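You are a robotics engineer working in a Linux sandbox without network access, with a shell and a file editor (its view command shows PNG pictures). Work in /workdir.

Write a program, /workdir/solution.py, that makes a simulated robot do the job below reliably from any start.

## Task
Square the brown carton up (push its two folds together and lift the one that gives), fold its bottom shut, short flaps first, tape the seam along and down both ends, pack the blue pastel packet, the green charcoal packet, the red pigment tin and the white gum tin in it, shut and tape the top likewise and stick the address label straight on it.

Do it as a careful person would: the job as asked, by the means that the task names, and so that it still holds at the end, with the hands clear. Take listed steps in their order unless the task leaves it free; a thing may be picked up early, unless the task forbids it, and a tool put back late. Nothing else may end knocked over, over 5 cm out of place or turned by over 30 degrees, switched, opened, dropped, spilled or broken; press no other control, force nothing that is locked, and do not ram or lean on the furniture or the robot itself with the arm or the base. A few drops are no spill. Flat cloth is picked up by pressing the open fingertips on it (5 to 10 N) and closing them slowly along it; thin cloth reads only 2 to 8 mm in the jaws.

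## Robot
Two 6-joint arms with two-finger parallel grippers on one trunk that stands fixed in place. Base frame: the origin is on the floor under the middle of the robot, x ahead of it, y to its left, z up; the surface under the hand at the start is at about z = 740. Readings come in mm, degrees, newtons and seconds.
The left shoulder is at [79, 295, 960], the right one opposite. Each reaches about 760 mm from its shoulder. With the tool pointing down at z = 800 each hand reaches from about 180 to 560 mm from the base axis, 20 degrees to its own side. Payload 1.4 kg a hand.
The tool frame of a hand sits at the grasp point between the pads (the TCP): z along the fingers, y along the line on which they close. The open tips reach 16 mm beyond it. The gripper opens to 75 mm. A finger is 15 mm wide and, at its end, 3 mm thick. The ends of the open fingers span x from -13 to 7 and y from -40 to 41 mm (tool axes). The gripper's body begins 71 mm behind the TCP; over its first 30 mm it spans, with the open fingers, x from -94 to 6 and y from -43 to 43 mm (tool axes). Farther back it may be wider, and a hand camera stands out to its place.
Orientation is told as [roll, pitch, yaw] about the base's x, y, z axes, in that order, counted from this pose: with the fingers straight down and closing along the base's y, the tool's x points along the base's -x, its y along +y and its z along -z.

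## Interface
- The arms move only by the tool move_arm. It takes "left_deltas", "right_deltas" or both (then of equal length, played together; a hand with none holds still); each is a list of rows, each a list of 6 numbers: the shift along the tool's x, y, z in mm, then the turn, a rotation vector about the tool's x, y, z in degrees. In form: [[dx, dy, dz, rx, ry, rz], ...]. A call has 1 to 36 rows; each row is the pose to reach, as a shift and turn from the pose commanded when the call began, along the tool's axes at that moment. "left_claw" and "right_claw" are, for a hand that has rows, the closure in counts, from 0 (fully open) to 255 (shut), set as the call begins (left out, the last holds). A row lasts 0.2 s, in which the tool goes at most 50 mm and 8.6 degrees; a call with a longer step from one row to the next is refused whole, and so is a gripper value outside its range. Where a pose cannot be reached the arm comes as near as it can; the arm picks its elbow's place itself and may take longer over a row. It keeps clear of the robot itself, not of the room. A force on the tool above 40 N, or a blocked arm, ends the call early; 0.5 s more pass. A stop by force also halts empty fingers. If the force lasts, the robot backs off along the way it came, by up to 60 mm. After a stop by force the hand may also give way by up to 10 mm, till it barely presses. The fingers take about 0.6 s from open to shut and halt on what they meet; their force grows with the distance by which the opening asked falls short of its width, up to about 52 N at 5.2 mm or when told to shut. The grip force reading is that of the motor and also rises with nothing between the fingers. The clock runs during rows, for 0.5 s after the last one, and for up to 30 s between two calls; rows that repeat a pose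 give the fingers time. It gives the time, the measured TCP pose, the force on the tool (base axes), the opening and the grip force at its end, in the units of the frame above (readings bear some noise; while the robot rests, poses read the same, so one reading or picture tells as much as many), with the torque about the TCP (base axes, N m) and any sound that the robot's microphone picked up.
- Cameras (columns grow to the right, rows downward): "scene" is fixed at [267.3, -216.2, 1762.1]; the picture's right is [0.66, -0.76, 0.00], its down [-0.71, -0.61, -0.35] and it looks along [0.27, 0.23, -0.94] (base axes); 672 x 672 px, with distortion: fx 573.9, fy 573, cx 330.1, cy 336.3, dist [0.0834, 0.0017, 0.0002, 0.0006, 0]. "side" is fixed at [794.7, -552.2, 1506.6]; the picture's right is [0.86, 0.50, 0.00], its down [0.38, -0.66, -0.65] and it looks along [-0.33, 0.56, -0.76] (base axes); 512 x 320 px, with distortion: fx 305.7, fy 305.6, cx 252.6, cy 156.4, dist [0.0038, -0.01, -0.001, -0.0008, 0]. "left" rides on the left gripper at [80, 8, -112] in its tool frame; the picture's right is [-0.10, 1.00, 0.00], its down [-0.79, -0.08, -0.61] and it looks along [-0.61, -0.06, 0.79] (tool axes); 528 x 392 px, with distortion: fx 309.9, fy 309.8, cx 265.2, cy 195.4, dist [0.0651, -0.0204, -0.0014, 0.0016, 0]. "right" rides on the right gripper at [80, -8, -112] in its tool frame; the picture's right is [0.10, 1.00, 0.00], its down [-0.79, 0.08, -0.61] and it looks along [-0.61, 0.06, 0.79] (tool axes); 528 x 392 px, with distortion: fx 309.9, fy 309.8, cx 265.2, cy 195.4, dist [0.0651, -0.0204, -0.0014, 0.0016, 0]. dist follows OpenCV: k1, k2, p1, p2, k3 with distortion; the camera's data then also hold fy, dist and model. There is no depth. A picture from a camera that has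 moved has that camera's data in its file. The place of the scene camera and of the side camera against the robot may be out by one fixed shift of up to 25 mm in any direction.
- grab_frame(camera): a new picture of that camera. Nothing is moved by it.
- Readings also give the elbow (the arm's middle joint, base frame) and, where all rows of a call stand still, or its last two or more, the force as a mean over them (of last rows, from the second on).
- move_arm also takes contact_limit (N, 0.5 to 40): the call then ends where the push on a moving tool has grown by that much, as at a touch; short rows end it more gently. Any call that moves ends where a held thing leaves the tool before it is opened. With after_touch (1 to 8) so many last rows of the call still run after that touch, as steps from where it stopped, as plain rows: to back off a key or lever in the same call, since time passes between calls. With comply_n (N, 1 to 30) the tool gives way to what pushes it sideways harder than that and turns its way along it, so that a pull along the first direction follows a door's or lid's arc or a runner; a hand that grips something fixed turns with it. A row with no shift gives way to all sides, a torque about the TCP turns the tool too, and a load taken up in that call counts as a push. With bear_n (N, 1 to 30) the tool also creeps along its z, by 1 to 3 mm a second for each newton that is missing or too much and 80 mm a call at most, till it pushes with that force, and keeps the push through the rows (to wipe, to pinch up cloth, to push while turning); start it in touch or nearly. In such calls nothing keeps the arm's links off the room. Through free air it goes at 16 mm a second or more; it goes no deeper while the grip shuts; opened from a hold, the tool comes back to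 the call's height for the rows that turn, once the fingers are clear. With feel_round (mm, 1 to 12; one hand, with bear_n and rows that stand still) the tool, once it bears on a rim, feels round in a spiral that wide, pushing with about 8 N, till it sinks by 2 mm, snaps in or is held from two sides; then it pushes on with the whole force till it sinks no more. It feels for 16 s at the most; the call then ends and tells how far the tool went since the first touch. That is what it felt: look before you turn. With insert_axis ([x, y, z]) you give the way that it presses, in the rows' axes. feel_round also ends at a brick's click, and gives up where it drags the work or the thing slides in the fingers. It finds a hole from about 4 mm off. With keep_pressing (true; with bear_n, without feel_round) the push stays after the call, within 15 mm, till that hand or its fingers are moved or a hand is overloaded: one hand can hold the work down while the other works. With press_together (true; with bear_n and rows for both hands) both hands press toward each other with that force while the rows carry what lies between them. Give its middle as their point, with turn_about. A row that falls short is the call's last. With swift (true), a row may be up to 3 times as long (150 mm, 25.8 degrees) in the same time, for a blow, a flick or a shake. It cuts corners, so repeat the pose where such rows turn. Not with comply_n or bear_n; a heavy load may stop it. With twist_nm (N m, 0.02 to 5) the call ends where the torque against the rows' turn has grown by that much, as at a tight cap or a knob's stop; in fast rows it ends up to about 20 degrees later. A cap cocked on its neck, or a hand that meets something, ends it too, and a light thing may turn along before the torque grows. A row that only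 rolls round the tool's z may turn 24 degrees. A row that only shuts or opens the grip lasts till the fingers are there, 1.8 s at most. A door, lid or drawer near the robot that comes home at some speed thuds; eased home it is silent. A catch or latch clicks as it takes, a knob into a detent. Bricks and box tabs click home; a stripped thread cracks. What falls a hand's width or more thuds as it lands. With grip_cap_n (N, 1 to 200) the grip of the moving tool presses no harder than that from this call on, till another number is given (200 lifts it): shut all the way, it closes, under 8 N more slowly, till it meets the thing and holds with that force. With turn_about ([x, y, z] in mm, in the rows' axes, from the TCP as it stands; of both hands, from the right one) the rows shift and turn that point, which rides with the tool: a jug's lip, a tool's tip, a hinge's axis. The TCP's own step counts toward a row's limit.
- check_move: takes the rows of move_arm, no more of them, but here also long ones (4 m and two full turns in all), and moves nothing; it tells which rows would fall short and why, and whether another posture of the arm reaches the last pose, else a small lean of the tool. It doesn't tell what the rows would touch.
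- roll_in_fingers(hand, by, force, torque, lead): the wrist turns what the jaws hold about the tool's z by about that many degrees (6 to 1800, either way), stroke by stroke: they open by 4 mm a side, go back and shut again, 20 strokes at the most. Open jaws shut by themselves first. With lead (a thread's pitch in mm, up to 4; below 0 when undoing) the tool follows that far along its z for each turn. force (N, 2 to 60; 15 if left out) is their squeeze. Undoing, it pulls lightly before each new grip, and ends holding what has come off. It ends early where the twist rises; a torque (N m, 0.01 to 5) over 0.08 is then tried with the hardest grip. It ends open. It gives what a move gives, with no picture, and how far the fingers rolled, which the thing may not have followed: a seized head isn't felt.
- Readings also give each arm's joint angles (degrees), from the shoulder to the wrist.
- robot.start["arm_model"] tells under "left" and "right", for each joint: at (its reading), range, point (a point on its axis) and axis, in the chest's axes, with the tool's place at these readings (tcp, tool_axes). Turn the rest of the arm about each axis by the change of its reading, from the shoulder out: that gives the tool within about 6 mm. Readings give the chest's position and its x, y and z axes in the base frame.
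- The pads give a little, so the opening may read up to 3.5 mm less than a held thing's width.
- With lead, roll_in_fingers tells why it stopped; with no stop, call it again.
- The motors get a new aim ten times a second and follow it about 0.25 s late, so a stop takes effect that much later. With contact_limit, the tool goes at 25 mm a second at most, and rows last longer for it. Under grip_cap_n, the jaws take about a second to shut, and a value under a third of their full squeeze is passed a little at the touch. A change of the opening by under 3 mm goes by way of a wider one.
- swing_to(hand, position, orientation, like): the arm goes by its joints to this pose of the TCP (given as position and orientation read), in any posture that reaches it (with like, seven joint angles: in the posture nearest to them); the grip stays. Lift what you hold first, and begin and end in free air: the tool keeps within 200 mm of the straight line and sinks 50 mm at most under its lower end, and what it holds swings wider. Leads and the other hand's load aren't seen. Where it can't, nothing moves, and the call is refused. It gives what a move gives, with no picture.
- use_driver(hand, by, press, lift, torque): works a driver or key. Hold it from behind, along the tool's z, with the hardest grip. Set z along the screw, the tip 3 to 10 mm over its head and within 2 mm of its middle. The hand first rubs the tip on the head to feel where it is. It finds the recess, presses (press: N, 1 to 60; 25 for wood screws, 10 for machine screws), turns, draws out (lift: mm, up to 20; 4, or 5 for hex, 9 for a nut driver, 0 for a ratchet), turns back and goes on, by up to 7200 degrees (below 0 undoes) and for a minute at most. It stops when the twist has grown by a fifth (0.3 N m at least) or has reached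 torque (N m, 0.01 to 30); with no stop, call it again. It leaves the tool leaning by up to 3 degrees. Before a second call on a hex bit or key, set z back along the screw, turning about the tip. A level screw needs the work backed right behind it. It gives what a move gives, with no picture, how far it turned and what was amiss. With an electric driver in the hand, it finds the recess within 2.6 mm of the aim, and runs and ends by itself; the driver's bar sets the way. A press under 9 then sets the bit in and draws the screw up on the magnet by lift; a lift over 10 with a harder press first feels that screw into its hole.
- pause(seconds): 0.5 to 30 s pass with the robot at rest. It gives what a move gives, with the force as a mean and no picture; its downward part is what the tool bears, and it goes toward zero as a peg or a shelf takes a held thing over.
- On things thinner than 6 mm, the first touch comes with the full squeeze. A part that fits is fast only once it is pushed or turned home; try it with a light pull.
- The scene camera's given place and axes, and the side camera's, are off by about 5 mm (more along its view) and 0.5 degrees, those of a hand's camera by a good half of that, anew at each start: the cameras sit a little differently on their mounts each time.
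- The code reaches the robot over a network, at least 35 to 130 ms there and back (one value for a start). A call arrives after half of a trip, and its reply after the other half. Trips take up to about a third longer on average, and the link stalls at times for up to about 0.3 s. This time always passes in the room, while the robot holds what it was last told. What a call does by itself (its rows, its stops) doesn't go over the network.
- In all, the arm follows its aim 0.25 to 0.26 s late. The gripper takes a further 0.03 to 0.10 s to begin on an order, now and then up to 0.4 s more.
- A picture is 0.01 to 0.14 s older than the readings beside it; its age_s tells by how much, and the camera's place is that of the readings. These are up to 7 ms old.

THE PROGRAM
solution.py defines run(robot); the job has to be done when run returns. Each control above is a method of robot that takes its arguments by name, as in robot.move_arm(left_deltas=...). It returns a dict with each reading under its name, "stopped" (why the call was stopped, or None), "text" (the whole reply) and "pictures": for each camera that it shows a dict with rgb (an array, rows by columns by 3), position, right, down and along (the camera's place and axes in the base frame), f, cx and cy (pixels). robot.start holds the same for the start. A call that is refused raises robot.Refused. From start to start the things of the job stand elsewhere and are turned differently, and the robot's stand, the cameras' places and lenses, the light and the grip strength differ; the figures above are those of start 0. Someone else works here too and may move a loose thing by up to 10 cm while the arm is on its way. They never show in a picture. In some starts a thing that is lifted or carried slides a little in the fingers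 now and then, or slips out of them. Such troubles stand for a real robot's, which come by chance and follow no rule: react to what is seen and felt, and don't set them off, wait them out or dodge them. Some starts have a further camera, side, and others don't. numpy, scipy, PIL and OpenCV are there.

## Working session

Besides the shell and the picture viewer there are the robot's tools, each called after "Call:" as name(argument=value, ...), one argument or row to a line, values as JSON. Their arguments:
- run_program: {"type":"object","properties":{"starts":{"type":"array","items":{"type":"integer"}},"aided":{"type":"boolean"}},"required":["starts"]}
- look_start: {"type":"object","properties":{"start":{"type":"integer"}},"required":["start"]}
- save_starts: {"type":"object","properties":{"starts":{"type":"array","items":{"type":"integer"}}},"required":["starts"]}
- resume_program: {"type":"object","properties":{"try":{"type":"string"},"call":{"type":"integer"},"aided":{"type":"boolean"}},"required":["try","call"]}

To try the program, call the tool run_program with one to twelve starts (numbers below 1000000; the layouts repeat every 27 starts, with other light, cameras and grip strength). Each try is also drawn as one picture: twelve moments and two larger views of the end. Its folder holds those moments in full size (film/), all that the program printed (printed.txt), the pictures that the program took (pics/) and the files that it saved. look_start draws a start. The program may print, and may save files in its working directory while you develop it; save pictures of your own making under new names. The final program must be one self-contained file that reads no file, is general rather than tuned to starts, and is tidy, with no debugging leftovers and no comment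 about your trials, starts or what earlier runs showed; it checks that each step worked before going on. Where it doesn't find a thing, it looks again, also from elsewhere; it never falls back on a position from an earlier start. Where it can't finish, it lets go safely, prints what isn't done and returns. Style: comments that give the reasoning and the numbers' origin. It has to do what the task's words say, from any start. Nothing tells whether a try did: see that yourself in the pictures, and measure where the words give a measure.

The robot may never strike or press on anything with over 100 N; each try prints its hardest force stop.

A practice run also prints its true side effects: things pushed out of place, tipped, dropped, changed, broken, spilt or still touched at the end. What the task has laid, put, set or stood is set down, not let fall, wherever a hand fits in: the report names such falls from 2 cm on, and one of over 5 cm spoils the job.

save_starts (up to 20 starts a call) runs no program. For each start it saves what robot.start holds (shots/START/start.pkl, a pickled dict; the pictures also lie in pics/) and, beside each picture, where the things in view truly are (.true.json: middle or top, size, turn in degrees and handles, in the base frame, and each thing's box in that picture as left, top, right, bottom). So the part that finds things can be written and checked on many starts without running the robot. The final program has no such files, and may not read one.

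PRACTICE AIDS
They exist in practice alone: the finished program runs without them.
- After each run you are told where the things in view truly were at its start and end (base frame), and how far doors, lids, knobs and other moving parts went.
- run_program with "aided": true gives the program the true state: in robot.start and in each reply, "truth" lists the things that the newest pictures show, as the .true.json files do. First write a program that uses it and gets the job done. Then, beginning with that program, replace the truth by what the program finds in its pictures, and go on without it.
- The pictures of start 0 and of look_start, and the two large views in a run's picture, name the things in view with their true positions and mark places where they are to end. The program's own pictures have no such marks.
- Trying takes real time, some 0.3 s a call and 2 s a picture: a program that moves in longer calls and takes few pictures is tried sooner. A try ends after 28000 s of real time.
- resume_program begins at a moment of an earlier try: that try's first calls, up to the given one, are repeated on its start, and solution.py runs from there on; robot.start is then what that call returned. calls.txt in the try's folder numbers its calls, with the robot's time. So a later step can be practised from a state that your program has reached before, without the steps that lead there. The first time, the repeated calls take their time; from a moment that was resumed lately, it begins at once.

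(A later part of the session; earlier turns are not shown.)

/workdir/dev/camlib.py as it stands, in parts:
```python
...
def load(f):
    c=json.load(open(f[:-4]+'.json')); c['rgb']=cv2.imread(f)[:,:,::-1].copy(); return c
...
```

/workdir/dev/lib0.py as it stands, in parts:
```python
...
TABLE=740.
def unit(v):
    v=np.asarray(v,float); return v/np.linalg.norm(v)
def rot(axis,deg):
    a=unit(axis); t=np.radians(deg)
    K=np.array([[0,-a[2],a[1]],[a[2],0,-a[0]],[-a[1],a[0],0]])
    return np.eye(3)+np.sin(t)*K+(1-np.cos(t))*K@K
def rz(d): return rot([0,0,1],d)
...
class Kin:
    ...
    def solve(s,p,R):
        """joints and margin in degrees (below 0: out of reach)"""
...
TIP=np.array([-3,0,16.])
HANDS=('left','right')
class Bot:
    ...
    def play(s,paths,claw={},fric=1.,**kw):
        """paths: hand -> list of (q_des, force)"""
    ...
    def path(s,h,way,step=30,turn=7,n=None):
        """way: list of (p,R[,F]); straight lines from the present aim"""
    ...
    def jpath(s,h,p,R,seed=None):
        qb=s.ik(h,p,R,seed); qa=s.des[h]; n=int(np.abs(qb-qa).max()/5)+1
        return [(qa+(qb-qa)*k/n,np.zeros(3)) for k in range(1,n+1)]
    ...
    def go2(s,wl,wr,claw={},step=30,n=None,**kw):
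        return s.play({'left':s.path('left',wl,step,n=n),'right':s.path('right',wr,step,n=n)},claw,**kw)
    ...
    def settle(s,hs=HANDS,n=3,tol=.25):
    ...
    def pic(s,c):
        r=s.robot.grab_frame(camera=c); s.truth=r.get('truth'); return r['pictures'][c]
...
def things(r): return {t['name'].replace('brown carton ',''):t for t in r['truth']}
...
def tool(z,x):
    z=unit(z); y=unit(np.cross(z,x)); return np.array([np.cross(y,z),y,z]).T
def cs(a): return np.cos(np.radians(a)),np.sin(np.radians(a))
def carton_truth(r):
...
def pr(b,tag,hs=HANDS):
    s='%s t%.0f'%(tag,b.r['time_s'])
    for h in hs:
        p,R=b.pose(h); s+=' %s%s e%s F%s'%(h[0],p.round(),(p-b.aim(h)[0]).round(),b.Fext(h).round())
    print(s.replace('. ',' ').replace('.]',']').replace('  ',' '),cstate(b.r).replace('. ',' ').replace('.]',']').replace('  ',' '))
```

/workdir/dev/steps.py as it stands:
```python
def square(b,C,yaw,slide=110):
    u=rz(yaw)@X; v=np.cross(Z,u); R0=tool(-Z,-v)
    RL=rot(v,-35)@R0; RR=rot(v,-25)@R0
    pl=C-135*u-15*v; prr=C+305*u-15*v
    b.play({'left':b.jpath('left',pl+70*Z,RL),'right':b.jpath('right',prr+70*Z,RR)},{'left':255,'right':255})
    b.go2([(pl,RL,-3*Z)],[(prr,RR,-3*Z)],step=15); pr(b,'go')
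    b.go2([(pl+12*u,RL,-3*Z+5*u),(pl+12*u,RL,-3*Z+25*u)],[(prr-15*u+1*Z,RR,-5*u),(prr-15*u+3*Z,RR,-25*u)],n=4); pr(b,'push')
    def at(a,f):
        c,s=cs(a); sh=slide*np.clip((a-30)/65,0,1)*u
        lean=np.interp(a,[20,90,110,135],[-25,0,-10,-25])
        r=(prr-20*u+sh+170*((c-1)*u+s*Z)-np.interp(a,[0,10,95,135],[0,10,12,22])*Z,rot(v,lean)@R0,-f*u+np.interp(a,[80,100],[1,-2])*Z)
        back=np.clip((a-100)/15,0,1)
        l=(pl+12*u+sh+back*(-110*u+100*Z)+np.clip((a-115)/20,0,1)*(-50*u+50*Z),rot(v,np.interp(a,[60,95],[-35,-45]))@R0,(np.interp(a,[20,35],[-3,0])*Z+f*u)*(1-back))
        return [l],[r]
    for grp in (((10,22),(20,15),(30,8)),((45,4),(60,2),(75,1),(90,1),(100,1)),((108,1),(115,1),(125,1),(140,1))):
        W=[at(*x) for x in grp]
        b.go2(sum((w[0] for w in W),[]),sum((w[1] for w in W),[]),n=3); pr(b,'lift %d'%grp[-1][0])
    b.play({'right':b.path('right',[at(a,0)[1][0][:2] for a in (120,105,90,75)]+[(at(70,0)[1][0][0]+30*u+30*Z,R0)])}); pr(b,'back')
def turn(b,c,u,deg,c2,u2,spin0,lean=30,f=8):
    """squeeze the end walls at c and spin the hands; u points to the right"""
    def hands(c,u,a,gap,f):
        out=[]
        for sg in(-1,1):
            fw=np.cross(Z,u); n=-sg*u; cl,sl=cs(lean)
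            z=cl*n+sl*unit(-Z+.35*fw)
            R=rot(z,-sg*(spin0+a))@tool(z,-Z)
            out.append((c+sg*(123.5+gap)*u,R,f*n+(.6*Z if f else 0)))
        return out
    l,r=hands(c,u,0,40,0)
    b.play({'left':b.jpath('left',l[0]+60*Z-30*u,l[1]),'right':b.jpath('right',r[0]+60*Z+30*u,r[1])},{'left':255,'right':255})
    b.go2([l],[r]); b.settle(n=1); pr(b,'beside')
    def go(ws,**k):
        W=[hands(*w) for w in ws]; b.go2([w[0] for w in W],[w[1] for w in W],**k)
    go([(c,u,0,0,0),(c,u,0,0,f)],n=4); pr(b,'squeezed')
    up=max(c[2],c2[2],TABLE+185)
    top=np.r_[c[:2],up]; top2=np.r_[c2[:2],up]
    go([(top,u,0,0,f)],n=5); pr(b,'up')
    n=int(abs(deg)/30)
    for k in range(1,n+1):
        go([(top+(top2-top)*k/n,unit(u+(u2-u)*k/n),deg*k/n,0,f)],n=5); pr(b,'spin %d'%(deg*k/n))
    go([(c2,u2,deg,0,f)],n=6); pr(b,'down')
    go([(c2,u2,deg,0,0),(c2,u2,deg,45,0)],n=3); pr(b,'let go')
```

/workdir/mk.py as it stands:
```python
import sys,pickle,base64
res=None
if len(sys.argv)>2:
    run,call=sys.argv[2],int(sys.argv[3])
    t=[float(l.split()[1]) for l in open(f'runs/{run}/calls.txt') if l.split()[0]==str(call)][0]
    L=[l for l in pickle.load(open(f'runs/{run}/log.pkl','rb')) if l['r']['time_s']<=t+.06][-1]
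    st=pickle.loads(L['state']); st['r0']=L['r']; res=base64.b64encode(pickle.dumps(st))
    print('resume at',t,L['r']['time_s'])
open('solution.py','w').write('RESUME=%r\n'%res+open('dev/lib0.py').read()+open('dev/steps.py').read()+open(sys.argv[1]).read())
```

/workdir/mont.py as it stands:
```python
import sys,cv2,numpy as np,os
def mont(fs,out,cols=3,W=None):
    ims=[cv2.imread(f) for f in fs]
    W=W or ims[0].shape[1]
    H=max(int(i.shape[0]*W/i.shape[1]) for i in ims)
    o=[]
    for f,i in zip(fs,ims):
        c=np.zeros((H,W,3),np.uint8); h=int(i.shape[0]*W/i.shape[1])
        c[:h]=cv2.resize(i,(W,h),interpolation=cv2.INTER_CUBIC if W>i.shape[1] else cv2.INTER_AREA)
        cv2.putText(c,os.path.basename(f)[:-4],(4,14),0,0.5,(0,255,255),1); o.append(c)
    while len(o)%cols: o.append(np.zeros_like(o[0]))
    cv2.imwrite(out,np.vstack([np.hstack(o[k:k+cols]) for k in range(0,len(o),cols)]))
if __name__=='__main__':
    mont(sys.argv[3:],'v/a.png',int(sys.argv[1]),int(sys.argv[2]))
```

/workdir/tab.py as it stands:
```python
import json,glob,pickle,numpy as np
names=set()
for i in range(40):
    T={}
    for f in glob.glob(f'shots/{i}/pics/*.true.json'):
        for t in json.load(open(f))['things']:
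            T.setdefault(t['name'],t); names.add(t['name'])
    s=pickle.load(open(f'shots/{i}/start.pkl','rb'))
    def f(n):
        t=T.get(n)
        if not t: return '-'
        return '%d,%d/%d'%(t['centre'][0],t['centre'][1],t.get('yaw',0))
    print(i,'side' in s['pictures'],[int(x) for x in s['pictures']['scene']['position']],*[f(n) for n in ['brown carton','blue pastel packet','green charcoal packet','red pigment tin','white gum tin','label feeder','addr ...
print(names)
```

View /workdir/start0/pics/000_scene.png

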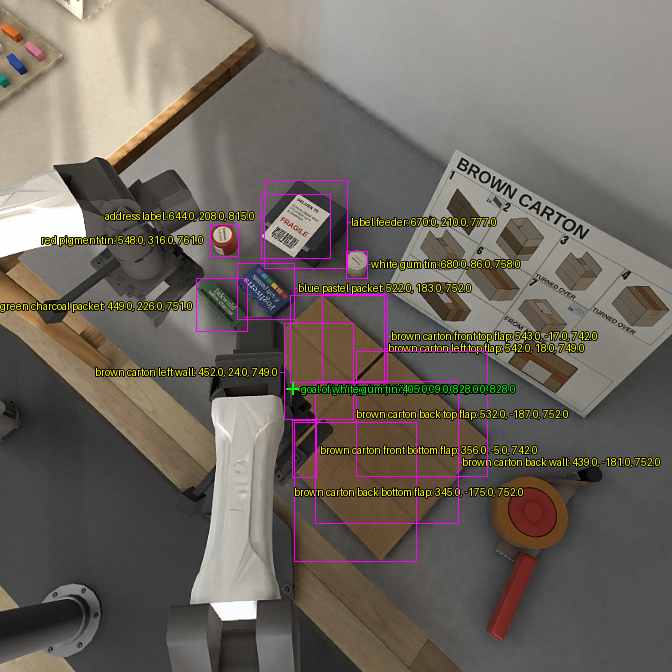

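```bash
cd /workdir && python3 tab.py | head -40; python3 -c "
import json
for t in json.load(open('shots/4/pics/000_scene.true.json')) if True else []: print(t)" 2>&1 | head -40; ls shots/4 shots/4/pics
```

```text
0 True [267, -216, 1762] 450,-11/-94 522,183/84 449,226/-95 548,316/-129 680,86/86 670,210/-85 644,208/-85 [240.0, 101.0, 4.0] [740.0, 743.0] []
1 True [72, -787, 1306] - 464,185/-95 363,136/-60 548,47/-84 572,182/19 - 670,105/-90  None []
2 True [-301, 1070, 1145] 508,-55/-80 513,327/-171 446,189/68 552,238/-94 530,159/63 - 641,187/-104 [240.0, 101.0, 4.0] [740.0, 743.0] []
3 True [-141, -636, 1284] 459,-98/-93 471,99/3 336,248/-19 568,267/103 444,240/175 - 620,155/-90 [240.0, 101.0, 4.0] [740.0, 743.0] []
4 True [-16, 836, 1234] 355,-145/-89 486,71/-93 288,132/124 557,-44/37 394,92/-105 - 606,139/-104 [240.0, 101.0, 4.0] [740.0, 743.0] []
5 True [-44, -659, 1170] 515,-101/-89 484,115/65 400,133/95 655,101/-96 640,170/-20 - 763,154/-55 [240.0, 101.0, 4.0] [740.0, 743.0] []
6 True [-339, 1399, 1250] 455,-65/-90 427,185/106 335,150/-94 531,276/-90 603,266/-108 646,155/-90 620,155/-90 [240.0, 101.0, 4.0] [740.0, 743.0] []
7 True [-95, 1363, 1325] 405,-65/-90 365,145/-87 285,150/-94 587,13/-66 331,257/-75 596,155/-90 570,155/-90 [240.0, 101.0, 4.0] [740.0, 743.0] [('red tape gun', [424.0, -486.0, 769.0], [307.0, 125.0, 58.0], 10.0)]
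8 True [-2, -850, 1289] 446,-180/-78 469,41/-90 380,20/56 734,-86/-86 549,23/138 - 659,73/-120 [240.0, 101.0, 4.0] [740.0, 743.0] []
9 True [808, 831, 1124] 407,-191/-63 366,185/-74 365,54/-69 585,180/-159 510,24/119 - 685,26/-98 [240.0, 101.0, 4.0] [740.0, 743.0] []
10 True [-21, 743, 1203] 474,-148/-106 386,170/48 497,222/118 610,267/-156 293,43/-49 - 682,83/-105 [240.0, 101.0, 4.0] [740.0, 743.0] []
11 True [-44, -616, 1253] 470,-51/-75 494,321/-180 387,198/-89 471,215/-36 574,146/-13 - 675,204/-114 [240.0, 101.0, 4.0] [740.0, 743.0] []
12 True [-119, -750, 1286] 408,-218/-54 438,13/-91 331,89/-118 497,161/-65 524,-9/-179 - 652,63/-72 [240.0, 101.0, 4.0] [740.0, 743.0] []
13 True [528, 895, 1294] 323,-86/-71 396,153/-160 377,330/-97 561,-10/127 498,286/101 - 610,165/-53 [240.0, 101.0, 4.0] [740.0, 743.0] []
14 True [-62, -780, 1228] 493,-124/-90 410,220/149 308,154/74 573,207/168 539,49/-38 - 620,105/-90 [240.0, 101.0, 4.0] [740.0, 743.0] []
15 True [-87, -658, 1205] 503,-73/-83 523,331/20 421,214/-87 560,113/32 489,229/30 - 680,152/-95 [240.0, 101.0, 4.0] [740.0, 743.0] []
16 True [119, 809, 1171] 455,-15/-90 415,195/-87 352,282/-3 295,161/75 539,209/145 646,205/-90 620,205/-90 [240.0, 101.0, 4.0] [740.0, 743.0] []
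17 True [-128, -803, 1186] 455,-165/-90 432,157/62 313,100/71 536,170/-88 633,-43/91 - 620,55/-90 [240.0, 101.0, 4.0] [740.0, 743.0] []
18 True [-58, -819, 1249] 506,-244/-97 561,-28/-117 421,-18/-85 580,130/151 501,95/158 - 716,-58/-77 [240.0, 101.0, 4.0] [740.0, 743.0] []
19 True [-15, -848, 1116] 505,-165/-90 465,45/-87 385,50/-94 431,172/148 341,-52/88 - 670,55/-90 [240.0, 101.0, 4.0] [740.0, 743.0] []
20 True [-97, 836, 1066] 484,-85/-100 449,238/94 341,206/-136 605,291/-144 546,99/-123 - 680,96/-76 [240.0, 101.0, 4.0] [740.0, 743.0] []
21 True [-90, -789, 1212] 345,-164/-57 386,53/157 268,91/-112 432,147/-24 487,32/69 - 580,72/-77 [240.0, 101.0, 4.0] [740.0, 743.0] []
22 True [-164, -671, 1218] 454,-134/-66 396,67/-85 322,219/46 651,-51/-31 473,105/-148 - 592,184/-77 [240.0, 101.0, 4.0] [740.0, 743.0] []
23 True [-155, -760, 1308] 380,-234/-79 342,-8/-62 532,47/-82 380,151/69 431,3/91 - 659,20/-82 [240.0, 101.0, 4.0] [740.0, 743.0] []
24 True [-54, -653, 1087] 422,-66/-76 485,226/111 371,140/-116 594,139/-25 688,16/163 - 609,274/-74 [240.0, 101.0, 4.0] [740.0, 743.0] []
25 True [178, 753, 1177] 407,-102/-97 400,126/-97 312,226/-106 516,79/12 564,304/-19 - 597,106/-90 [240.0, 101.0, 4.0] [740.0, 743.0] []
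26 True [-99, -817, 1234] 404,-208/-67 415,-5/-87 314,44/-86 604,138/-66 502,18/99 - 630,-23/-108 [240.0, 101.0, 4.0] [740.0, 743.0] []
27 True [-81, 713, 1047] 450,-11/-94 522,183/84 449,226/-95 548,316/-129 680,86/86 - 644,208/-85 [240.0, 101.0, 4.0] [740.0, 743.0] []
28 True [-356, -899, 1437] - 464,185/-95 363,136/-60 548,47/-84 572,182/19 - 670,105/-90  None []
29 True [679, 868, 1106] 508,-55/-80 513,327/-171 446,189/68 552,238/-94 530,159/63 667,181/-104 641,187/-104 [240.0, 101.0, 4.0] [740.0, 743.0] []
30 True [-216, 1386, 1376] 459,-98/-93 471,99/3 336,248/-19 568,267/103 444,240/175 - 620,155/-90 [240.0, 101.0, 4.0] [740.0, 743.0] []
31 True [635, 900, 1174] 355,-145/-89 486,71/-93 288,132/124 557,-44/37 394,92/-105 - 606,139/-104 [240.0, 101.0, 4.0] [740.0, 743.0] [('red tape gun', [424.0, -536.0, 769.0], [307.0, 125.0, 58.0], 10.0)]
32 True [88, 1218, 1185] 515,-101/-89 484,115/65 400,133/95 655,101/-96 640,170/-20 - 763,154/-55 [240.0, 101.0, 4.0] [740.0, 743.0] []
33 True [317, 1324, 1300] 455,-65/-90 427,185/106 335,150/-94 531,276/-90 603,266/-108 - 620,155/-90 [240.0, 101.0, 4.0] [740.0, 743.0] []
34 True [-41, 746, 1053] 405,-65/-90 365,145/-87 285,150/-94 587,13/-66 331,257/-75 596,155/-90 570,155/-90 [240.0, 101.0, 4.0] [740.0, 743.0] []
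35 True [-216, -744, 1160] 446,-180/-78 469,41/-90 380,20/56 734,-86/-86 549,23/138 - 659,73/-120 [240.0, 101.0, 4.0] [740.0, 743.0] []
36 True [61, -181, 1809] 407,-191/-63 366,185/-74 365,54/-69 585,180/-159 510,24/119 - 685,26/-98 [240.0, 101.0, 4.0] [740.0, 743.0] [('red tape gun', [474.0, -586.0, 769.0], [307.0, 125.0, 58.0], 10.0)]
37 True [48, -763, 1239] 474,-148/-106 386,170/48 497,222/118 610,267/-156 293,43/-49 - 682,83/-105 [240.0, 101.0, 4.0] [740.0, 743.0] []
38 True [129, -741, 1194] 470,-51/-75 494,321/-180 387,198/-89 471,215/-36 574,146/-13 - 675,204/-114 [240.0, 101.0, 4.0] [740.0, 743.0] []
39 True [-184, -740, 1197] 408,-218/-54 438,13/-91 331,89/-118 497,161/-65 524,-9/-179 - 652,63/-72 [240.0, 101.0, 4.0] [740.0, 743.0] []
time_s
things
shots/4:
pics
start.pkl

shots/4/pics:
000_left.json
000_left.png
000_left.true.json
000_right.json
000_right.png
000_right.true.json
000_scene.json
000_scene.png
000_scene.true.json
000_side.json
000_side.png
000_side.true.json
```

```bash
cd /workdir && cat > dev/s2.py <<'E'
RESUME=None
exec(open('dev/lib0.py').read())
K={h:Kin(h) for h in HANDS}
def hand(h,c,u,spin,down,fwd):
    sg=1 if h=='right' else -1
    fw=np.cross(Z,u); n=-sg*u
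    z=unit(n+np.tan(np.radians(down))*-Z+np.tan(np.radians(fwd))*fw)
    R=rot(z,sg*spin)@tool(z,-Z)
    p=c+sg*123.5*u
    return K[h].solve(p-R@TIP,R)
for c,yaw in (((400,-200,830),0),((420,-200,877),15),((420,-200,925),15),((420,-100,925),0),((400,-150,877),25)):
  u=rz(yaw)@-Y
  for h in HANDS:
    best=[]
    for down in(0,10,20,30,40,50):
      for fwd in(-20,-10,0,10,20,30,40):
        m=np.array([hand(h,np.array(c,float),u,s,down,fwd)[1] for s in range(-180,360,15)])
        w=[m[i:i+7].min() for i in range(len(m)-12)]; w2=[m[i:i+13].min() for i in range(len(m)-12)]
        ang=np.degrees(np.arctan(np.hypot(np.tan(np.radians(down)),np.tan(np.radians(fwd)))))
        best.append((ang,down,fwd,max(w),-180+15*np.argmax(w),max(w2),-180+15*np.argmax(w2)))
    best.sort()
    print(c,yaw,h,'90:',[np.round(b[:5]) for b in best if b[3]>8][:2],'180:',[np.round(b[:3]+b[5:]) for b in best if b[5]>8][:2])
E
python3 dev/s2.py
```

```text
(400, -200, 830) 0 left 90: [array([ 10.,   0., -10.,  10.,  15.]), array([ 10.,  10.,   0.,  27., -15.])] 180: [array([ 10.,  10.,   0.,  19., -75.]), array([ 14.,  10., -10.,  17., -75.])]
(400, -200, 830) 0 right 90: [array([ 27.,  20.,  20.,  21., 135.]), array([ 31.,  10.,  30.,   9., 135.])] 180: [array([27., 20., 20., 20., 45.]), array([31., 30., 10., 17., 30.])]
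(420, -200, 877) 15 left 90: [array([ 10.,  10.,   0.,  25., -15.]), array([ 14.,  10., -10.,  32.,   0.])] 180: [array([ 10.,  10.,   0.,  15., -75.]), array([ 14.,  10., -10.,  20., -75.])]
(420, -200, 877) 15 right 90: [array([ 39.,  30.,  30.,  15., 120.]), array([ 42.,  20.,  40.,  14., 120.])] 180: [array([39., 30., 30., 14., 15.]), array([42., 20., 40., 14., 30.])]
(420, -200, 925) 15 left 90: [array([  0.,   0.,   0.,  10., -15.]), array([ 10.,   0., -10.,  14., -15.])] 180: [array([ 10.,  10.,   0.,  22., -75.]), array([ 14.,  10., -10.,  27., -75.])]
(420, -200, 925) 15 right 90: [array([ 39.,  30.,  30.,   8., 135.]), array([ 42.,  20.,  40.,  14., 120.])] 180: [array([42., 20., 40., 14., 30.]), array([46., 30., 40., 22., 15.])]
(420, -100, 925) 0 left 90: [array([  0.,   0.,   0.,  11., -30.]), array([ 10.,   0.,  10.,  10., -15.])] 180: [array([ 10.,  10.,   0.,  15., -60.]), array([ 14.,  10., -10.,   8., -45.])]
(420, -100, 925) 0 right 90: [array([ 14.,  10.,  10.,  10., 135.]), array([ 22.,  20.,  10.,  19., 120.])] 180: [array([14., 10., 10.,  9., 45.]), array([22., 20., 10., 18., 30.])]
(400, -150, 877) 25 left 90: [array([ 10.,  10.,   0.,  11., -30.]), array([ 14.,  10., -10.,  16., -15.])] 180: [array([ 14.,  10., -10.,   8., -60.]), array([ 20.,  20.,   0.,  23., -75.])]
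(400, -150, 877) 25 right 90: [array([ 39.,  30.,  30.,  12., 135.]), array([ 41.,  10.,  40.,   8., 150.])] 180: [array([39., 30., 30., 10., 15.]), array([42., 20., 40., 14., 30.])]
```

```bash
cd /workdir && python3 - <<'E'
s=open('dev/steps.py').read()
i=s.index('def turn(')
s=s[:i]+'''def side_pose(h,c,u,spin,down,fwd):
    sg=1 if h=='right' else -1
    z=unit(-sg*u-np.tan(np.radians(down))*Z+np.tan(np.radians(fwd))*np.cross(Z,u))
    return rot(z,sg*spin)@tool(z,-Z)
def side_choice(b,h,c,u,c2,u2,deg):
    sg=1 if h=='right' else -1; best=None
    for down in(10,20,30,40):
        for fwd in(-10,0,10,20,30,40):
            for s0 in range(-180,180,15):
                m=1e9
                for t in(0,.5,1):
                    ut=unit(u+(u2-u)*t); R=side_pose(h,c,ut,s0+deg*t,down,fwd)
                    m=min(m,b.kin[h].solve(c+(c2-c)*t+sg*123.5*ut-R@TIP,R)[1])
                sc=min(m,15)-.3*np.hypot(down,fwd)+.01*m
                if best is None or sc>best[0]: best=(sc,m,s0,down,fwd)
    print(h,'choice',best)
    return best[2:]
def turn(b,c,u,deg,c2,u2,f=8,up=TABLE+185):
    """squeeze the end walls at c and spin the hands; u points to the right"""
    ch={h:side_choice(b,h,c,u,c2,u2,deg) for h in HANDS}
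    def hands(c,u,a,gap,f):
        return [(c+sg*(123.5+gap)*u,side_pose(h,c,u,ch[h][0]+a,*ch[h][1:]),-sg*f*u+(.6*Z if f else 0)) for h,sg in(('left',-1),('right',1))]
    l,r=hands(c,u,0,40,0)
    b.play({'left':b.jpath('left',l[0]+60*Z-30*u,l[1]),'right':b.jpath('right',r[0]+60*Z+30*u,r[1])},{'left':255,'right':255})
    b.go2([l],[r]); b.settle(n=1); pr(b,'beside')
    def go(ws,**k):
        W=[hands(*w) for w in ws]; b.go2([w[0] for w in W],[w[1] for w in W],**k)
    go([(c,u,0,0,0),(c,u,0,0,f)],n=4); pr(b,'squeezed')
    up=max(c[2],c2[2],up)
    top=np.r_[c[:2],up]; top2=np.r_[c2[:2],up]
    go([(top,u,0,0,f)],n=5); pr(b,'up')
    n=int(abs(deg)/30)
    for k in range(1,n+1):
        go([(top+(top2-top)*k/n,unit(u+(u2-u)*k/n),deg*k/n,0,f)],n=5); pr(b,'spin %d'%(deg*k/n))
    go([(c2,u2,deg,0,f)],n=6); pr(b,'down')
    go([(c2,u2,deg,0,0),(c2,u2,deg,45,0)],n=3); pr(b,'let go')
'''
open('dev/steps.py','w').write(s)
E
cat > dev/e6.py <<'E'
def main(b):
    c=things(b.r)['brown carton']; C=np.array(c['centre']); C[2]=TABLE
    square(b,C,c['yaw']); b.pic('side')
    c,R=carton_truth(b.r); u=R[:,0].copy(); u[2]=0
    turn(b,c,unit(u),90,np.array([420,-180,TABLE+137]),rz(5)@-Y); b.pic('side')
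E
python3 mk.py dev/e6.py
```

```text
(no output)
```

Call:
run_program(
  starts=[4],
  aided=true,
)

```text
start 4: the program ran to its end; ended at 35 s after 18 calls; force stops 3, the hardest at 40 N; side effects: none; picture: runs/011_start4/film.png
truly, at the start (base frame, mm): brown carton middle [355.0, -145.0, 742.0], turned -89.0 degrees; blue pastel packet middle [486.0, 71.0, 752.0], turned -93.0 degrees; brown carton inside top [310.0, -146.0, 828.0], turned -89.0 degrees; green charcoal packet middle [288.0, 132.0, 751.0], turned 124.0 degrees; red pigment tin middle [557.0, -44.0, 761.0], turned 37.0 degrees; white gum tin middle [394.0, 92.0, 758.0], turned -105.0 degrees; address label middle [606.0, 139.0, 815.0], turned -104.0 degrees; brown carton left wall middle [354.0, -110.0, 749.0], turned to 2.0 degrees (shut 90.0, open 0.0); brown carton back wall middle [359.0, -314.0, 752.0], turned to 178.0 degrees (shut 90.0, open 0.0); brown carton front bottom flap middle [261.0, -147.0, 742.0], turned to 0.0 degrees (shut 90.0, open 0.0); brown carton left bottom flap middle [264.0, -111.0, 749.0], turned to 0.0 degrees (shut 90.0, open 0.0); brown carton back bottom flap middle [265.0, -316.0, 752.0], turned to 0.0 degrees (shut 90.0, open 0.0); brown carton front top flap middle [449.0, -143.0, 742.0], turned to 0.0 degrees (shut 90.0, open 0.0); brown carton left top flap middle [444.0, -108.0, 749.0], turned to 0.0 degrees (shut 90.0, open 0.0); brown carton right wall middle [359.0, -350.0, 745.0], turned to 2.0 degrees (shut 90.0, open 0.0); brown carton back top flap middle [452.0, -312.0, 752.0], turned to 0.0 degrees (shut 90.0, open 0.0)
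truly, at the end (base frame, mm): brown carton middle [356.0, -38.0, 761.0], turned -85.0 degrees; blue pastel packet middle [486.0, 71.0, 752.0], turned -93.0 degrees; brown carton inside top [312.0, -56.0, 846.0], turned -85.0 degrees; green charcoal packet middle [288.0, 132.0, 751.0], turned 124.0 degrees; red pigment tin middle [557.0, -44.0, 761.0], turned 37.0 degrees; white gum tin middle [394.0, 93.0, 758.0], turned -105.0 degrees; address label middle [606.0, 139.0, 815.0], turned -104.0 degrees; brown carton left wall middle [352.0, -3.0, 801.0], turned to 20.9 degrees (shut 90.0, open 0.0); brown carton left top flap middle [442.0, 5.0, 801.0], turned to 0.1 degrees (shut 90.0, open 0.0); brown carton front top flap middle [449.0, -30.0, 761.0], turned to 0.6 degrees (shut 90.0, open 0.0); brown carton left bottom flap middle [263.0, -11.0, 801.0], turned to 0.0 degrees (shut 90.0, open 0.0); brown carton right wall middle [374.0, -240.0, 759.0], turned to 20.9 degrees (shut 90.0, open 0.0); brown carton back wall middle [371.0, -204.0, 799.0], turned to 159.1 degrees (shut 90.0, open 0.0); brown carton right top flap middle [464.0, -231.0, 759.0], turned to 0.0 degrees (shut 90.0, open 0.0); brown carton front bottom flap middle [262.0, -47.0, 761.0], turned to 0.2 degrees (shut 90.0, open 0.0); brown carton back top flap middle [465.0, -196.0, 799.0], turned to 0.1 degrees (shut 90.0, open 0.0)
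truly, parts that move: brown carton left wall turns from 90 (shut) to 0 (open) degrees: 2 at the start, 2 to 72.1 on the way, 20.9 at the end; brown carton back wall turns from 90 (shut) to 0 (open) degrees: 178 at the start, 107.9 to 178 on the way, 159.1 at the end; brown carton front bottom flap turns from 90 (shut) to 0 (open) degrees: 0 at the start, 0 to 0.2 on the way, 0.2 at the end; brown carton left bottom flap turns from 90 (shut) to 0 (open) degrees: 0 at the start, 0 to 0 on the way, 0 at the end; brown carton back bottom flap turns from 90 (shut) to 0 (open) degrees: 0 at the start, 0 to 0.1 on the way, 0.1 at the end; brown carton front top flap turns from 90 (shut) to 0 (open) degrees: 0 at the start, 0 to 0.6 on the way, 0.6 at the end; brown carton left top flap turns from 90 (shut) to 0 (open) degrees: 0 at the start, 0 to 0.1 on the way, 0.1 at the end; brown carton right wall turns from 90 (shut) to 0 (open) degrees: 2 at the start, 2 to 72.1 on the way, 20.9 at the end
 -4 6] F[-1 10 1] c [ 363 -211 788] u [ 7 -99 -15] v [100  7 -0] lw=31 rw=31
STOPPED stopped in row 4 (left hand): the force on the tool passed its limit at 40 N (the readings are from after the stop); the commanded pose is now the measured one
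lift 100 t11 l[334 -24 738] e[ 0 0 -0] F[0 0 0] r[ 355 -413 849] e[ 0 -0 0] F[0 0 0] c [ 365 -217 803] u [ 6 -99 -10] v [100  6  0] lw=35 rw=35
lift 140 t14 l[336 58 860] e[ -1 30 -30] F[-1 -8 2] r[ 352 -287 852] e[ 10 -47 25] F[-0 16 4] c [ 367 -111 861] u [ 4 -84 -54] v [100  6 -3] lw=72 rw=72
back t17 l[334 36 886] e[-3 8 -4] F[-0 -2 -0] r[ 344 -416 907] e[ -0 -0 -12] F[-0 1 9] c [ 363 -111 788] u [ 15 -92 -37] v [99 13 10] lw=21 rw=21
left choice (np.float64(10.949798438446017), np.float64(19.243912556530006), 30, 10, -10)
right choice (np.float64(6.70638125004154), np.float64(19.16626242801094), 135, 20, 20)
STOPPED stopped in row 13 (right hand): the arm was blocked (forearm on something outside); the commanded pose is now the measured one
STOPPED stopped in row 3 (left hand): the force on the tool passed its limit at 40 N (the readings are from after the stop); the commanded pose is now the measured one
beside t22 l[327 68 807] e[-0 0 0] F[0 0 0] r[ 397 -289 826] e[-0 0 -0] F[0 0 0] c [ 365 -141 759] u [ 9 -96 -28] v [100  9 -0] lw=21 rw=21
STOPPED stopped in row 5 (left hand): the force on the tool passed its limit at 40 N (the readings are from after the stop); the commanded pose is now the measured one
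squeezed t24 l[356 33 815] e[0 0 0] F[0 0 0] r[ 400 -266 816] e[-0 0 0] F[0 0 0] c [ 365 -141 759] u [ 9 -96 -28] v [100  9 -0] lw=21 rw=21
up t26 l[350  4 942] e[ 8 -7 17] F[ 1 -6 -3] r[ 369 -225 930] e[-14  8  5] F[ 6 7 -3] c [ 365 -141 759] u [ 9 -96 -28] v [100  9 -0] lw=21 rw=21
spin 30 t28 l[365 -17 926] e[ 0 -5 1] F[-0 -5 1] r[ 386 -245 926] e[-13 11  1] F[ 5 2 -3] c [ 365 -141 759] u [ 9 -96 -28] v [100  9 -0] lw=21 rw=21
spin 60 t29 l[386 -42 927] e[-1 -8 2] F[ 0 -4 2] r[ 401 -266 924] e[-14 14 -1] F[ 4 1 -3] c [ 370 -127 762] u [ 19 -90 -40] v [96 9 26] lw=21 rw=21
spin 90 t31 l[406 -66 926] e[-4 -9 1] F[ 1 -4 3] r[ 416 -287 922] e[-14 16 -3] F[ 3 1 -2] c [ 370 -127 762] u [ 19 -90 -40] v [96 9 26] lw=21 rw=21
down t33 l[406 -67 878] e[ -4 -10  1] F[ 1 -4 4] r[ 413 -287 874] e[-18 16 -3] F[ 5 2 -5] c [ 370 -127 762] u [ 19 -90 -40] v [96 9 26] lw=21 rw=21
let go t35 l[406 -10 872] e[ 1 2 -5] F[-1 1 1] r[ 430 -351 873] e[-4 -3 -4] F[1 1 1] c [ 362 -111 788] u [ 1 -93 -37] v [ 99  6 -11] lw=21 rw=21
```

```bash
cd /workdir && head -12 runs/011_start4/printed.txt; cat runs/011_start4/calls.txt | head -12; cat dev/e3.py; ls runs/011_start4/film
```

```text
go t5 l[325 -4 738] e[-13  6 -2] F[ 1 -3 -4] r[ 337 -449 738] e[-8 2 -2] F[ 1 -2 -5] c [ 354 -231 761] u [ 9 -96 -27] v [96 1 28] lw=2 rw=2
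push t8 l[326 -16 741] e[-12  7  1] F[ 1 -30 -10] r[ 342 -430 741] e[-3 5 -2] F[-0 26 6] c [ 355 -221 763] u [ 11 -96 -27] v [96 3 27] lw=3 rw=3
lift 30 t10 l[328 -15 739] e[-10  7 -1] F[ 1 -12 -7] r[ 353 -411 820] e[ 8 -4 6] F[-1 10 1] c [ 363 -211 788] u [ 7 -99 -15] v [100  7 -0] lw=31 rw=31
STOPPED stopped in row 4 (left hand): the force on the tool passed its limit at 40 N (the readings are from after the stop); the commanded pose is now the measured one
lift 100 t11 l[334 -24 738] e[ 0 0 -0] F[0 0 0] r[ 355 -413 849] e[ 0 -0 0] F[0 0 0] c [ 365 -217 803] u [ 6 -99 -10] v [100  6  0] lw=35 rw=35
lift 140 t14 l[336 58 860] e[ -1 30 -30] F[-1 -8 2] r[ 352 -287 852] e[ 10 -47 25] F[-0 16 4] c [ 367 -111 861] u [ 4 -84 -54] v [100  6 -3] lw=72 rw=72
back t17 l[334 36 886] e[-3 8 -4] F[-0 -2 -0] r[ 344 -416 907] e[ -0 -0 -12] F[-0 1 9] c [ 363 -111 788] u [ 15 -92 -37] v [99 13 10] lw=21 rw=21
left choice (np.float64(10.949798438446017), np.float64(19.243912556530006), 30, 10, -10)
right choice (np.float64(6.70638125004154), np.float64(19.16626242801094), 135, 20, 20)
STOPPED stopped in row 13 (right hand): the arm was blocked (forearm on something outside); the commanded pose is now the measured one
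STOPPED stopped in row 3 (left hand): the force on the tool passed its limit at 40 N (the readings are from after the stop); the commanded pose is now the measured one
beside t22 l[327 68 807] e[-0 0 0] F[0 0 0] r[ 397 -289 826] e[-0 0 -0] F[0 0 0] c [ 365 -141 759] u [ 9 -96 -28] v [100  9 -0] lw=21 rw=21
1 3.6 s move_arm
2 5.3 s move_arm
3 7.5 s move_arm
4 9.9 s move_arm
5 11.4 s move_arm
6 14.4 s move_arm
7 17.1 s move_arm
8 17.2 s grab_frame
9 21.1 s move_arm
10 22.5 s move_arm
11 24.0 s move_arm
12 25.7 s move_arm
def main(b):
    C=b.mem['C']; M=b.mem['M']; u,v,_=M; yaw=b.mem['yaw']
    def pr(tag):
        s='%s t%.1f'%(tag,b.r['time_s'])
        for h in HANDS:
            p,R=b.pose(h); s+=' %s %s Fx %s'%(h[0],M@(p-C),M@b.Fext(h))
        T=things(b.r); c=T.get('brown carton',{}); print(s,{k:t['now'] for k,t in T.items() if 'now' in t and (k in('left wall','right wall') or abs(t['now'])>1)},c.get('tilt'),c.get('centre'))
    pl,RL=b.aim('left')
    b.go('left',pl-10*u,rot(v,-62)@ori([0,0,yaw]),-3*Z); pr('lean')
    def at(a):
        return (C+115*u-25*v+170*(np.cos(np.radians(a))*u+np.sin(np.radians(a))*Z)-10*Z,rot(v,max(-60,7-(a-100)*1.2))@ori([0,0,yaw]),0*Z)
    for a in (110,120,130):
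        b.go('right',*at(a)); pr('over %d'%a)
    b.pic('side')
    for a in (120,110,100,90,80):
        b.go('right',*at(a)); pr('back %d'%a)
    b.go('right',b.aim('right')[0]+60*Z+30*u,ori([0,0,yaw])); pr('off')
    b.r=b.robot.pause(seconds=3); pr('pause')
    b.pic('side')
00_0s.png
01_5s.png
02_5s.png
03_11s.png
04_17s.png
05_17s.png
06_22s.png
07_22s.png
08_27s.png
09_33s.png
10_33s.png
11_35s.png
```

View /workdir/runs/011_start4/film.png

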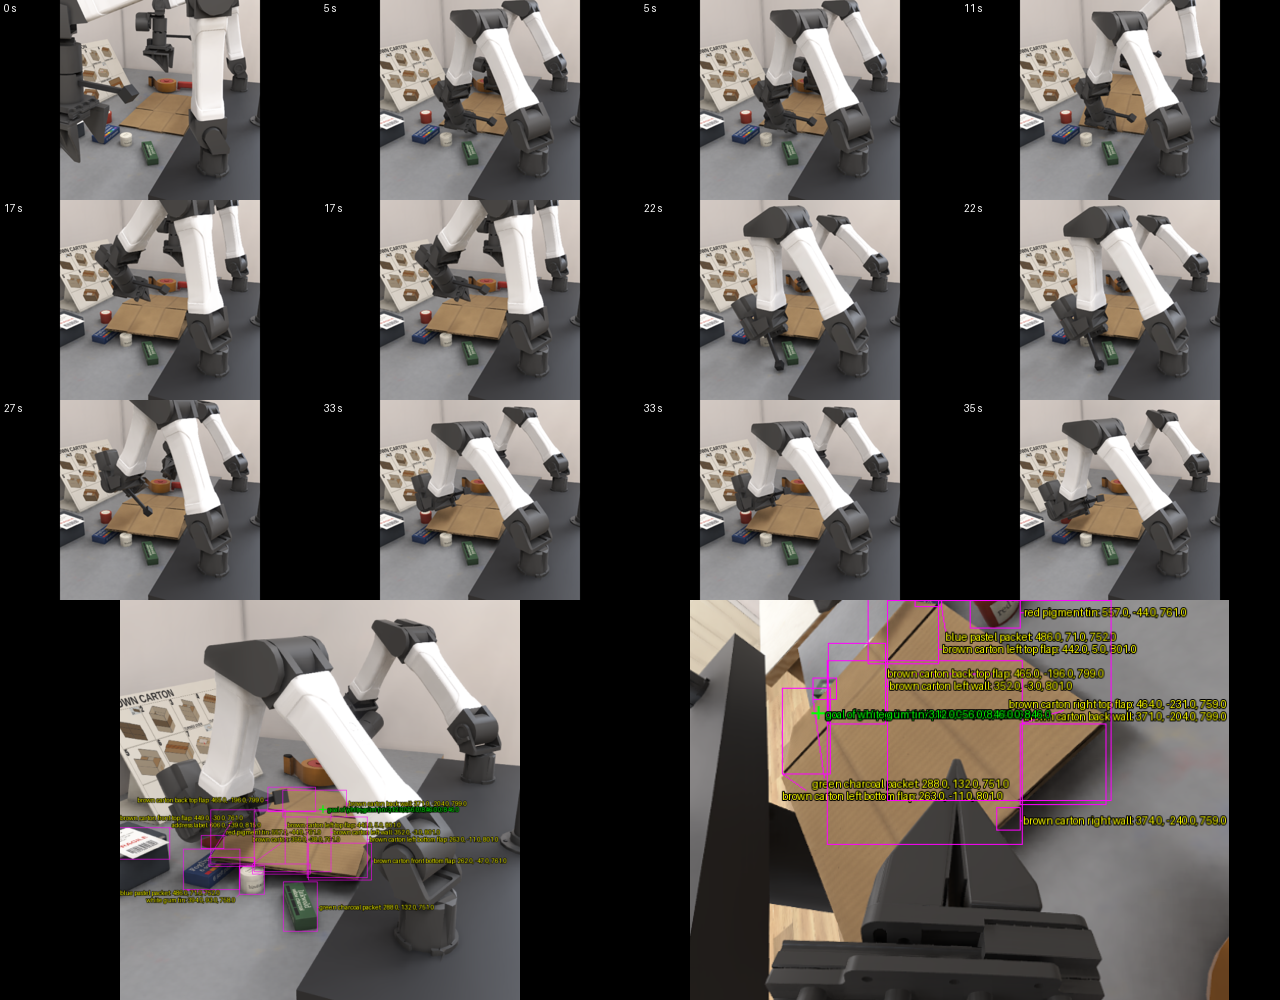

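```bash
cd /workdir && cat > showlog.py <<'E'
import sys,pickle,numpy as np
np.set_printoptions(precision=1,suppress=True,linewidth=200)
L=pickle.load(open(f'runs/{sys.argv[1]}/log.pkl','rb'))
a,b=(int(sys.argv[2]),int(sys.argv[3])) if len(sys.argv)>2 else (0,len(L))
for l in L[a:b]:
    r=l['r']; st=pickle.loads(l['state'])
    for h in('left','right'):
        q=np.array(r[h+'_joint angles'])[[0,1,3,4,5,6]]
        print(r['time_s'],h[0],np.array(r[h+'_position']),'F',np.array(r[h+'_ft_force']),'M',r[h+'_moment'],'q',q,'c-q',st['cmd'][h]-q)
E
python3 showlog.py 011_start4 0 11
```

```text
3.6 l [329.7   2.2 820.9] F [-0.1 -0.3  0.8] M [0.12, -0.07, -0.02] q [ 33.2  30.4 112.6  16.8  62.3  38.5] c-q [ 0.   1.4  0.3 -1.8 -1.6  1.7]
3.6 r [ 340.1 -442.4  822.8] F [-0.4  0.5  0.8] M [0.1, 0.03, -0.01] q [-12.6  23.5 118.2  32.4 114.1 -14.8] c-q [-0.3  1.1  0.4 -0.8  1.  -1. ]
5.3 l [322.2   5.  751.5] F [-0.1  2.7  7.4] M [0.06, 0.05, -0.04] q [ 33.1  41.2 115.2   5.   61.5  39.7] c-q [ 0.1  2.5  0.1 -2.2  1.   0.1]
5.3 r [ 334.7 -442.1  752.3] F [0.1 0.9 6.2] M [0.06, 0.01, -0.05] q [-12.7  34.9 121.5  19.1 114.1 -14.9] c-q [-0.2  1.4  0.7 -2.2 -0.4 -0.6]
7.5 l [323.2  -6.7 754.8] F [-5.2 29.8  6.5] M [0.23, 0.08, 0.0] q [ 34.   41.9 113.6   5.   60.6  41.4] c-q [  5.6   0.4  -5.7 -18.3  -9.8   4.8]
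7.5 r [ 338.7 -423.7  755.9] F [  3.4 -25.5  -1.5] M [0.02, 0.03, -0.35] q [-10.1  33.6 121.8  20.3 113.3 -10.7] c-q [  5.4  -0.3   2.1   6.7 -20.6   4.7]
9.9 l [325.6  -6.4 752.8] F [-2.8 12.2  4.3] M [0.04, 0.07, -0.02] q [ 34.   42.3 112.9   5.6  61.2  41.3] c-q [ 2.3  1.  -2.4 -7.2 -2.1  1.9]
9.9 r [ 349.4 -405.   834.8] F [ 0.4 -8.2  0.2] M [-0.11, -0.06, -0.04] q [ -7.   21.3 117.   36.7 112.2  -8.5] c-q [ 1.9 -0.8  0.1  3.3 -9.   2.4]
11.4 l [331.1 -15.8 752. ] F [-0.8  0.9  0.3] M [-0.03, -0.08, -0.01] q [ 35.2  43.4 110.    7.2  62.9  42.4] c-q [  8.8  10.6 -11.3 -16.4  -4.3  12.9]
11.4 r [ 351.  -407.4  864.4] F [-0.6 -2.2  2.2] M [0.04, 0.05, -0.04] q [ -8.9  17.7 113.2  43.5 108.8  -9.9] c-q [  5.1  -5.1  -6.4  15.7 -14.2   5.8]
14.4 l [333.3  67.6 873.3] F [ 3.8  9.1 -4.7] M [-0.01, 0.08, 0.07] q [ 22.1  19.2 116.8  27.5  56.   31.8] c-q [ 1.9 -3.1 -1.3 -3.3 -6.6  1.1]
14.4 r [ 348.1 -277.6  865. ] F [ -2.6 -19.2  14.4] M [1.8, -0.68, -0.43] q [ 19.5  26.5 105.5  58.6 122.7  23.2] c-q [  4.2   3.2  -0.2  -5.  -10.3   2.3]
17.1 l [330.8  47.  897.8] F [-0.1  0.  -1.6] M [0.08, -0.02, -0.02] q [ 23.4  17.2 116.7  24.8  50.1  32. ] c-q [ 0.6 -1.1 -1.2 -0.6 -0.7  0.9]
17.1 r [ 341.6 -416.1  922.7] F [-3.5  1.1 -0.2] M [-0.04, -0.06, -0.09] q [-19.5  17.6  97.4  65.4  90.3 -19.4] c-q [-0.3  0.4 -2.4  3.  -1.1 -1.9]
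21.1 l [327.2  96.5 843.9] F [0.1 0.  0. ] M [0.01, -0.06, -0.02] q [  9.2  26.9 141.5 -28.1  13.4 -18.5] c-q [-0.3  0.7  0.6 -1.7 -1.1 -0.5]
21.1 r [ 381.3 -310.8  844.4] F [-1.   1.1  0. ] M [0.02, 0.0, -0.04] q [-28.5  57.3  89.5  75.9  29.6  -2.5] c-q [-1.2  1.4 -2.   2.8 -3.9  1.6]
22.5 l [325.9  84.2 807.5] F [ 0.5 -2.2  1. ] M [0.41, 0.02, 0.04] q [ 11.5  37.4 141.5 -44.4  15.3  -9.4] c-q [  3.3   9.   -2.7 -15.5   2.6   5.8]
22.5 r [ 392.1 -302.5  833.8] F [1.3 0.8 0.2] M [-0.04, -0.08, -0.01] q [-27.1  56.7  91.8  67.7  27.    2.4] c-q [ 1.7  7.5  2.9 -8.  -3.7  3.3]
24.0 l [353.9  49.  814.9] F [ 1.  -0.5  2.8] M [0.55, 0.04, 0.14] q [ 16.5  42.8 138.  -66.   19.9   4.5] c-q [ 6.   6.1 -4.  -5.3  4.2  1.6]
24.0 r [ 394.  -279.3  823.2] F [-0.2  1.8  1. ] M [-0.02, -0.07, 0.04] q [-24.2  53.5 100.3  52.4  23.6  10.1] c-q [ 6.2  5.6  6.6 -7.2 -4.2  7.8]
25.7 l [348.9  20.  941.5] F [-0.7  0.  -1.5] M [0.03, -0.11, -0.04] q [ 21.4  15.3 134.9 -38.5  22.3   5.3] c-q [ 1.1 -0.7 -0.1  0.7  1.8  0.8]
25.7 r [ 365.7 -239.   937.1] F [ 3.4 -2.9 -0.9] M [-0.15, -0.09, 0.07] q [-19.2  36.1 105.4  72.4  22.   13.4] c-q [ 1.2 -2.2  2.  -3.7 -2.6  4.5]
```

```bash
cd /workdir && python3 mont.py 2 672 runs/011_start4/film/03_11s.png runs/011_start4/film/06_22s.png; ls runs/011_start4/pics
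```

```text
000_left.json
000_left.png
000_right.json
000_right.png
000_scene.json
000_scene.png
000_side.json
000_side.png
011_side.json
011_side.png
024_side.json
024_side.png
```

View /workdir/v/a.png

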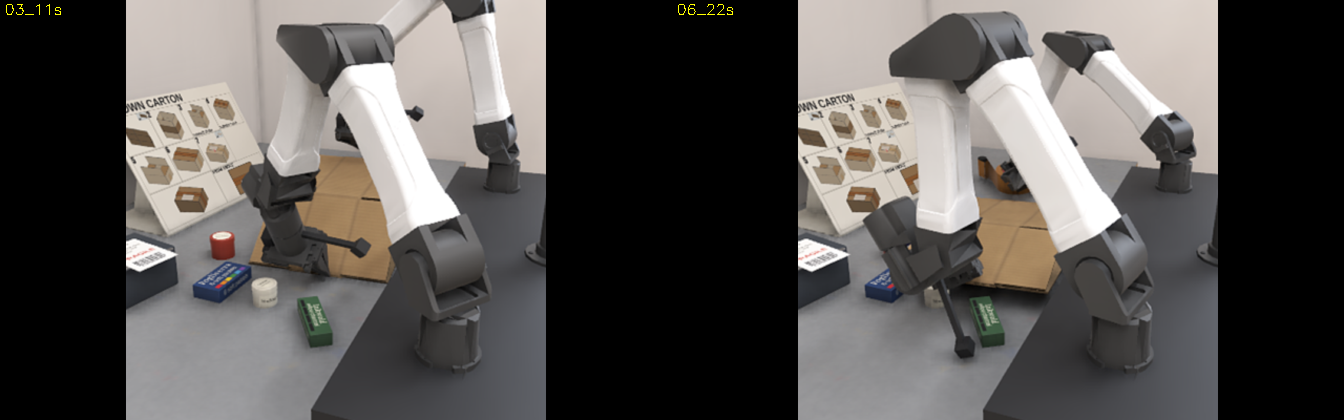

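```bash
cd /workdir && python3 - <<'E'
s=open('dev/steps.py').read()
i=s.index('def side_pose(')
s='''def square(b,C,yaw,slide=110):
    u=rz(yaw)@X; v=np.cross(Z,u); R0=tool(-Z,-v)
    RL=rot(v,-35)@R0; RR=rot(v,-25)@R0
    pl=C-135*u-0*v; prr=C+305*u-0*v
    b.play({'left':b.jpath('left',pl+70*Z,RL),'right':b.jpath('right',prr+70*Z,RR)},{'left':255,'right':255})
    b.go2([(pl,RL,-3*Z)],[(prr,RR,-3*Z)],step=15); pr(b,'go')
    b.go2([(pl+12*u,RL,-3*Z+5*u),(pl+12*u,RL,-3*Z+25*u)],[(prr-15*u+1*Z,RR,-5*u),(prr-15*u+3*Z,RR,-25*u)],n=4); pr(b,'push')
    def at(a,f,sh=0,up=0):
        c,s=cs(a); sh=sh*u
        lean=np.interp(a,[20,85,110,135],[-25,-10,-30,-35])
        r=(prr-20*u+sh+170*((c-1)*u+s*Z)-np.interp(a,[0,10,95,135],[0,10,8,14])*Z,rot(v,lean)@R0,-f*u+np.interp(a,[70,100],[0,-2])*Z)
        back=np.clip((a-108)/12,0,1)
        l=(pl+12*u+sh+up*Z+back*(-70*u+60*Z)+np.clip((a-120)/15,0,1)*(-70*u+70*Z),rot(v,np.interp(a,[85,100],[-35,-48]))@R0,((0 if up else np.interp(a,[20,35],[-3,-1]))*Z+f*u)*(1-back))
        return [l],[r]
    for grp in (((10,22),(20,15),(30,8)),((45,4),(60,2),(75,1),(85,1)),((85,1,0,12),(85,1,slide/2,12),(85,1,slide,12)),((95,1,slide,12),(108,1,slide,12)),((114,0,slide,12),(120,0,slide,12)),((128,0,slide,12),(140,0,slide,12))):
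        W=[at(*x) for x in grp]
        b.go2(sum((w[0] for w in W),[]),sum((w[1] for w in W),[]),n=3); pr(b,'lift %d'%grp[-1][0])
        if b.r['stopped']: return False
    b.play({'right':b.path('right',[at(a,0,slide)[1][0][:2] for a in (120,105,90,75)]+[(at(70,0,slide)[1][0][0]+30*u+30*Z,R0)])}); pr(b,'back')
    return True
'''+s[i:]
s=s.replace('''    b.play({'left':b.jpath('left',l[0]+60*Z-30*u,l[1]),'right':b.jpath('right',r[0]+60*Z+30*u,r[1])},{'left':255,'right':255})
''','''    b.play({'left':b.jpath('left',l[0]+140*Z-30*u,l[1]),'right':b.jpath('right',r[0]+140*Z+30*u,r[1])},{'left':255,'right':255})
''')
open('dev/steps.py','w').write(s)
E
cat > dev/e6.py <<'E'
def main(b):
    c=things(b.r)['brown carton']; C=np.array(c['centre']); C[2]=TABLE
    if not square(b,C,c['yaw']): return
    b.pic('side')
    c,R=carton_truth(b.r); u=R[:,0].copy(); u[2]=0
    turn(b,c,unit(u),90,np.array([420,-180,TABLE+137]),rz(5)@-Y); b.pic('side')
E
python3 mk.py dev/e6.py
```

```text
(no output)
```

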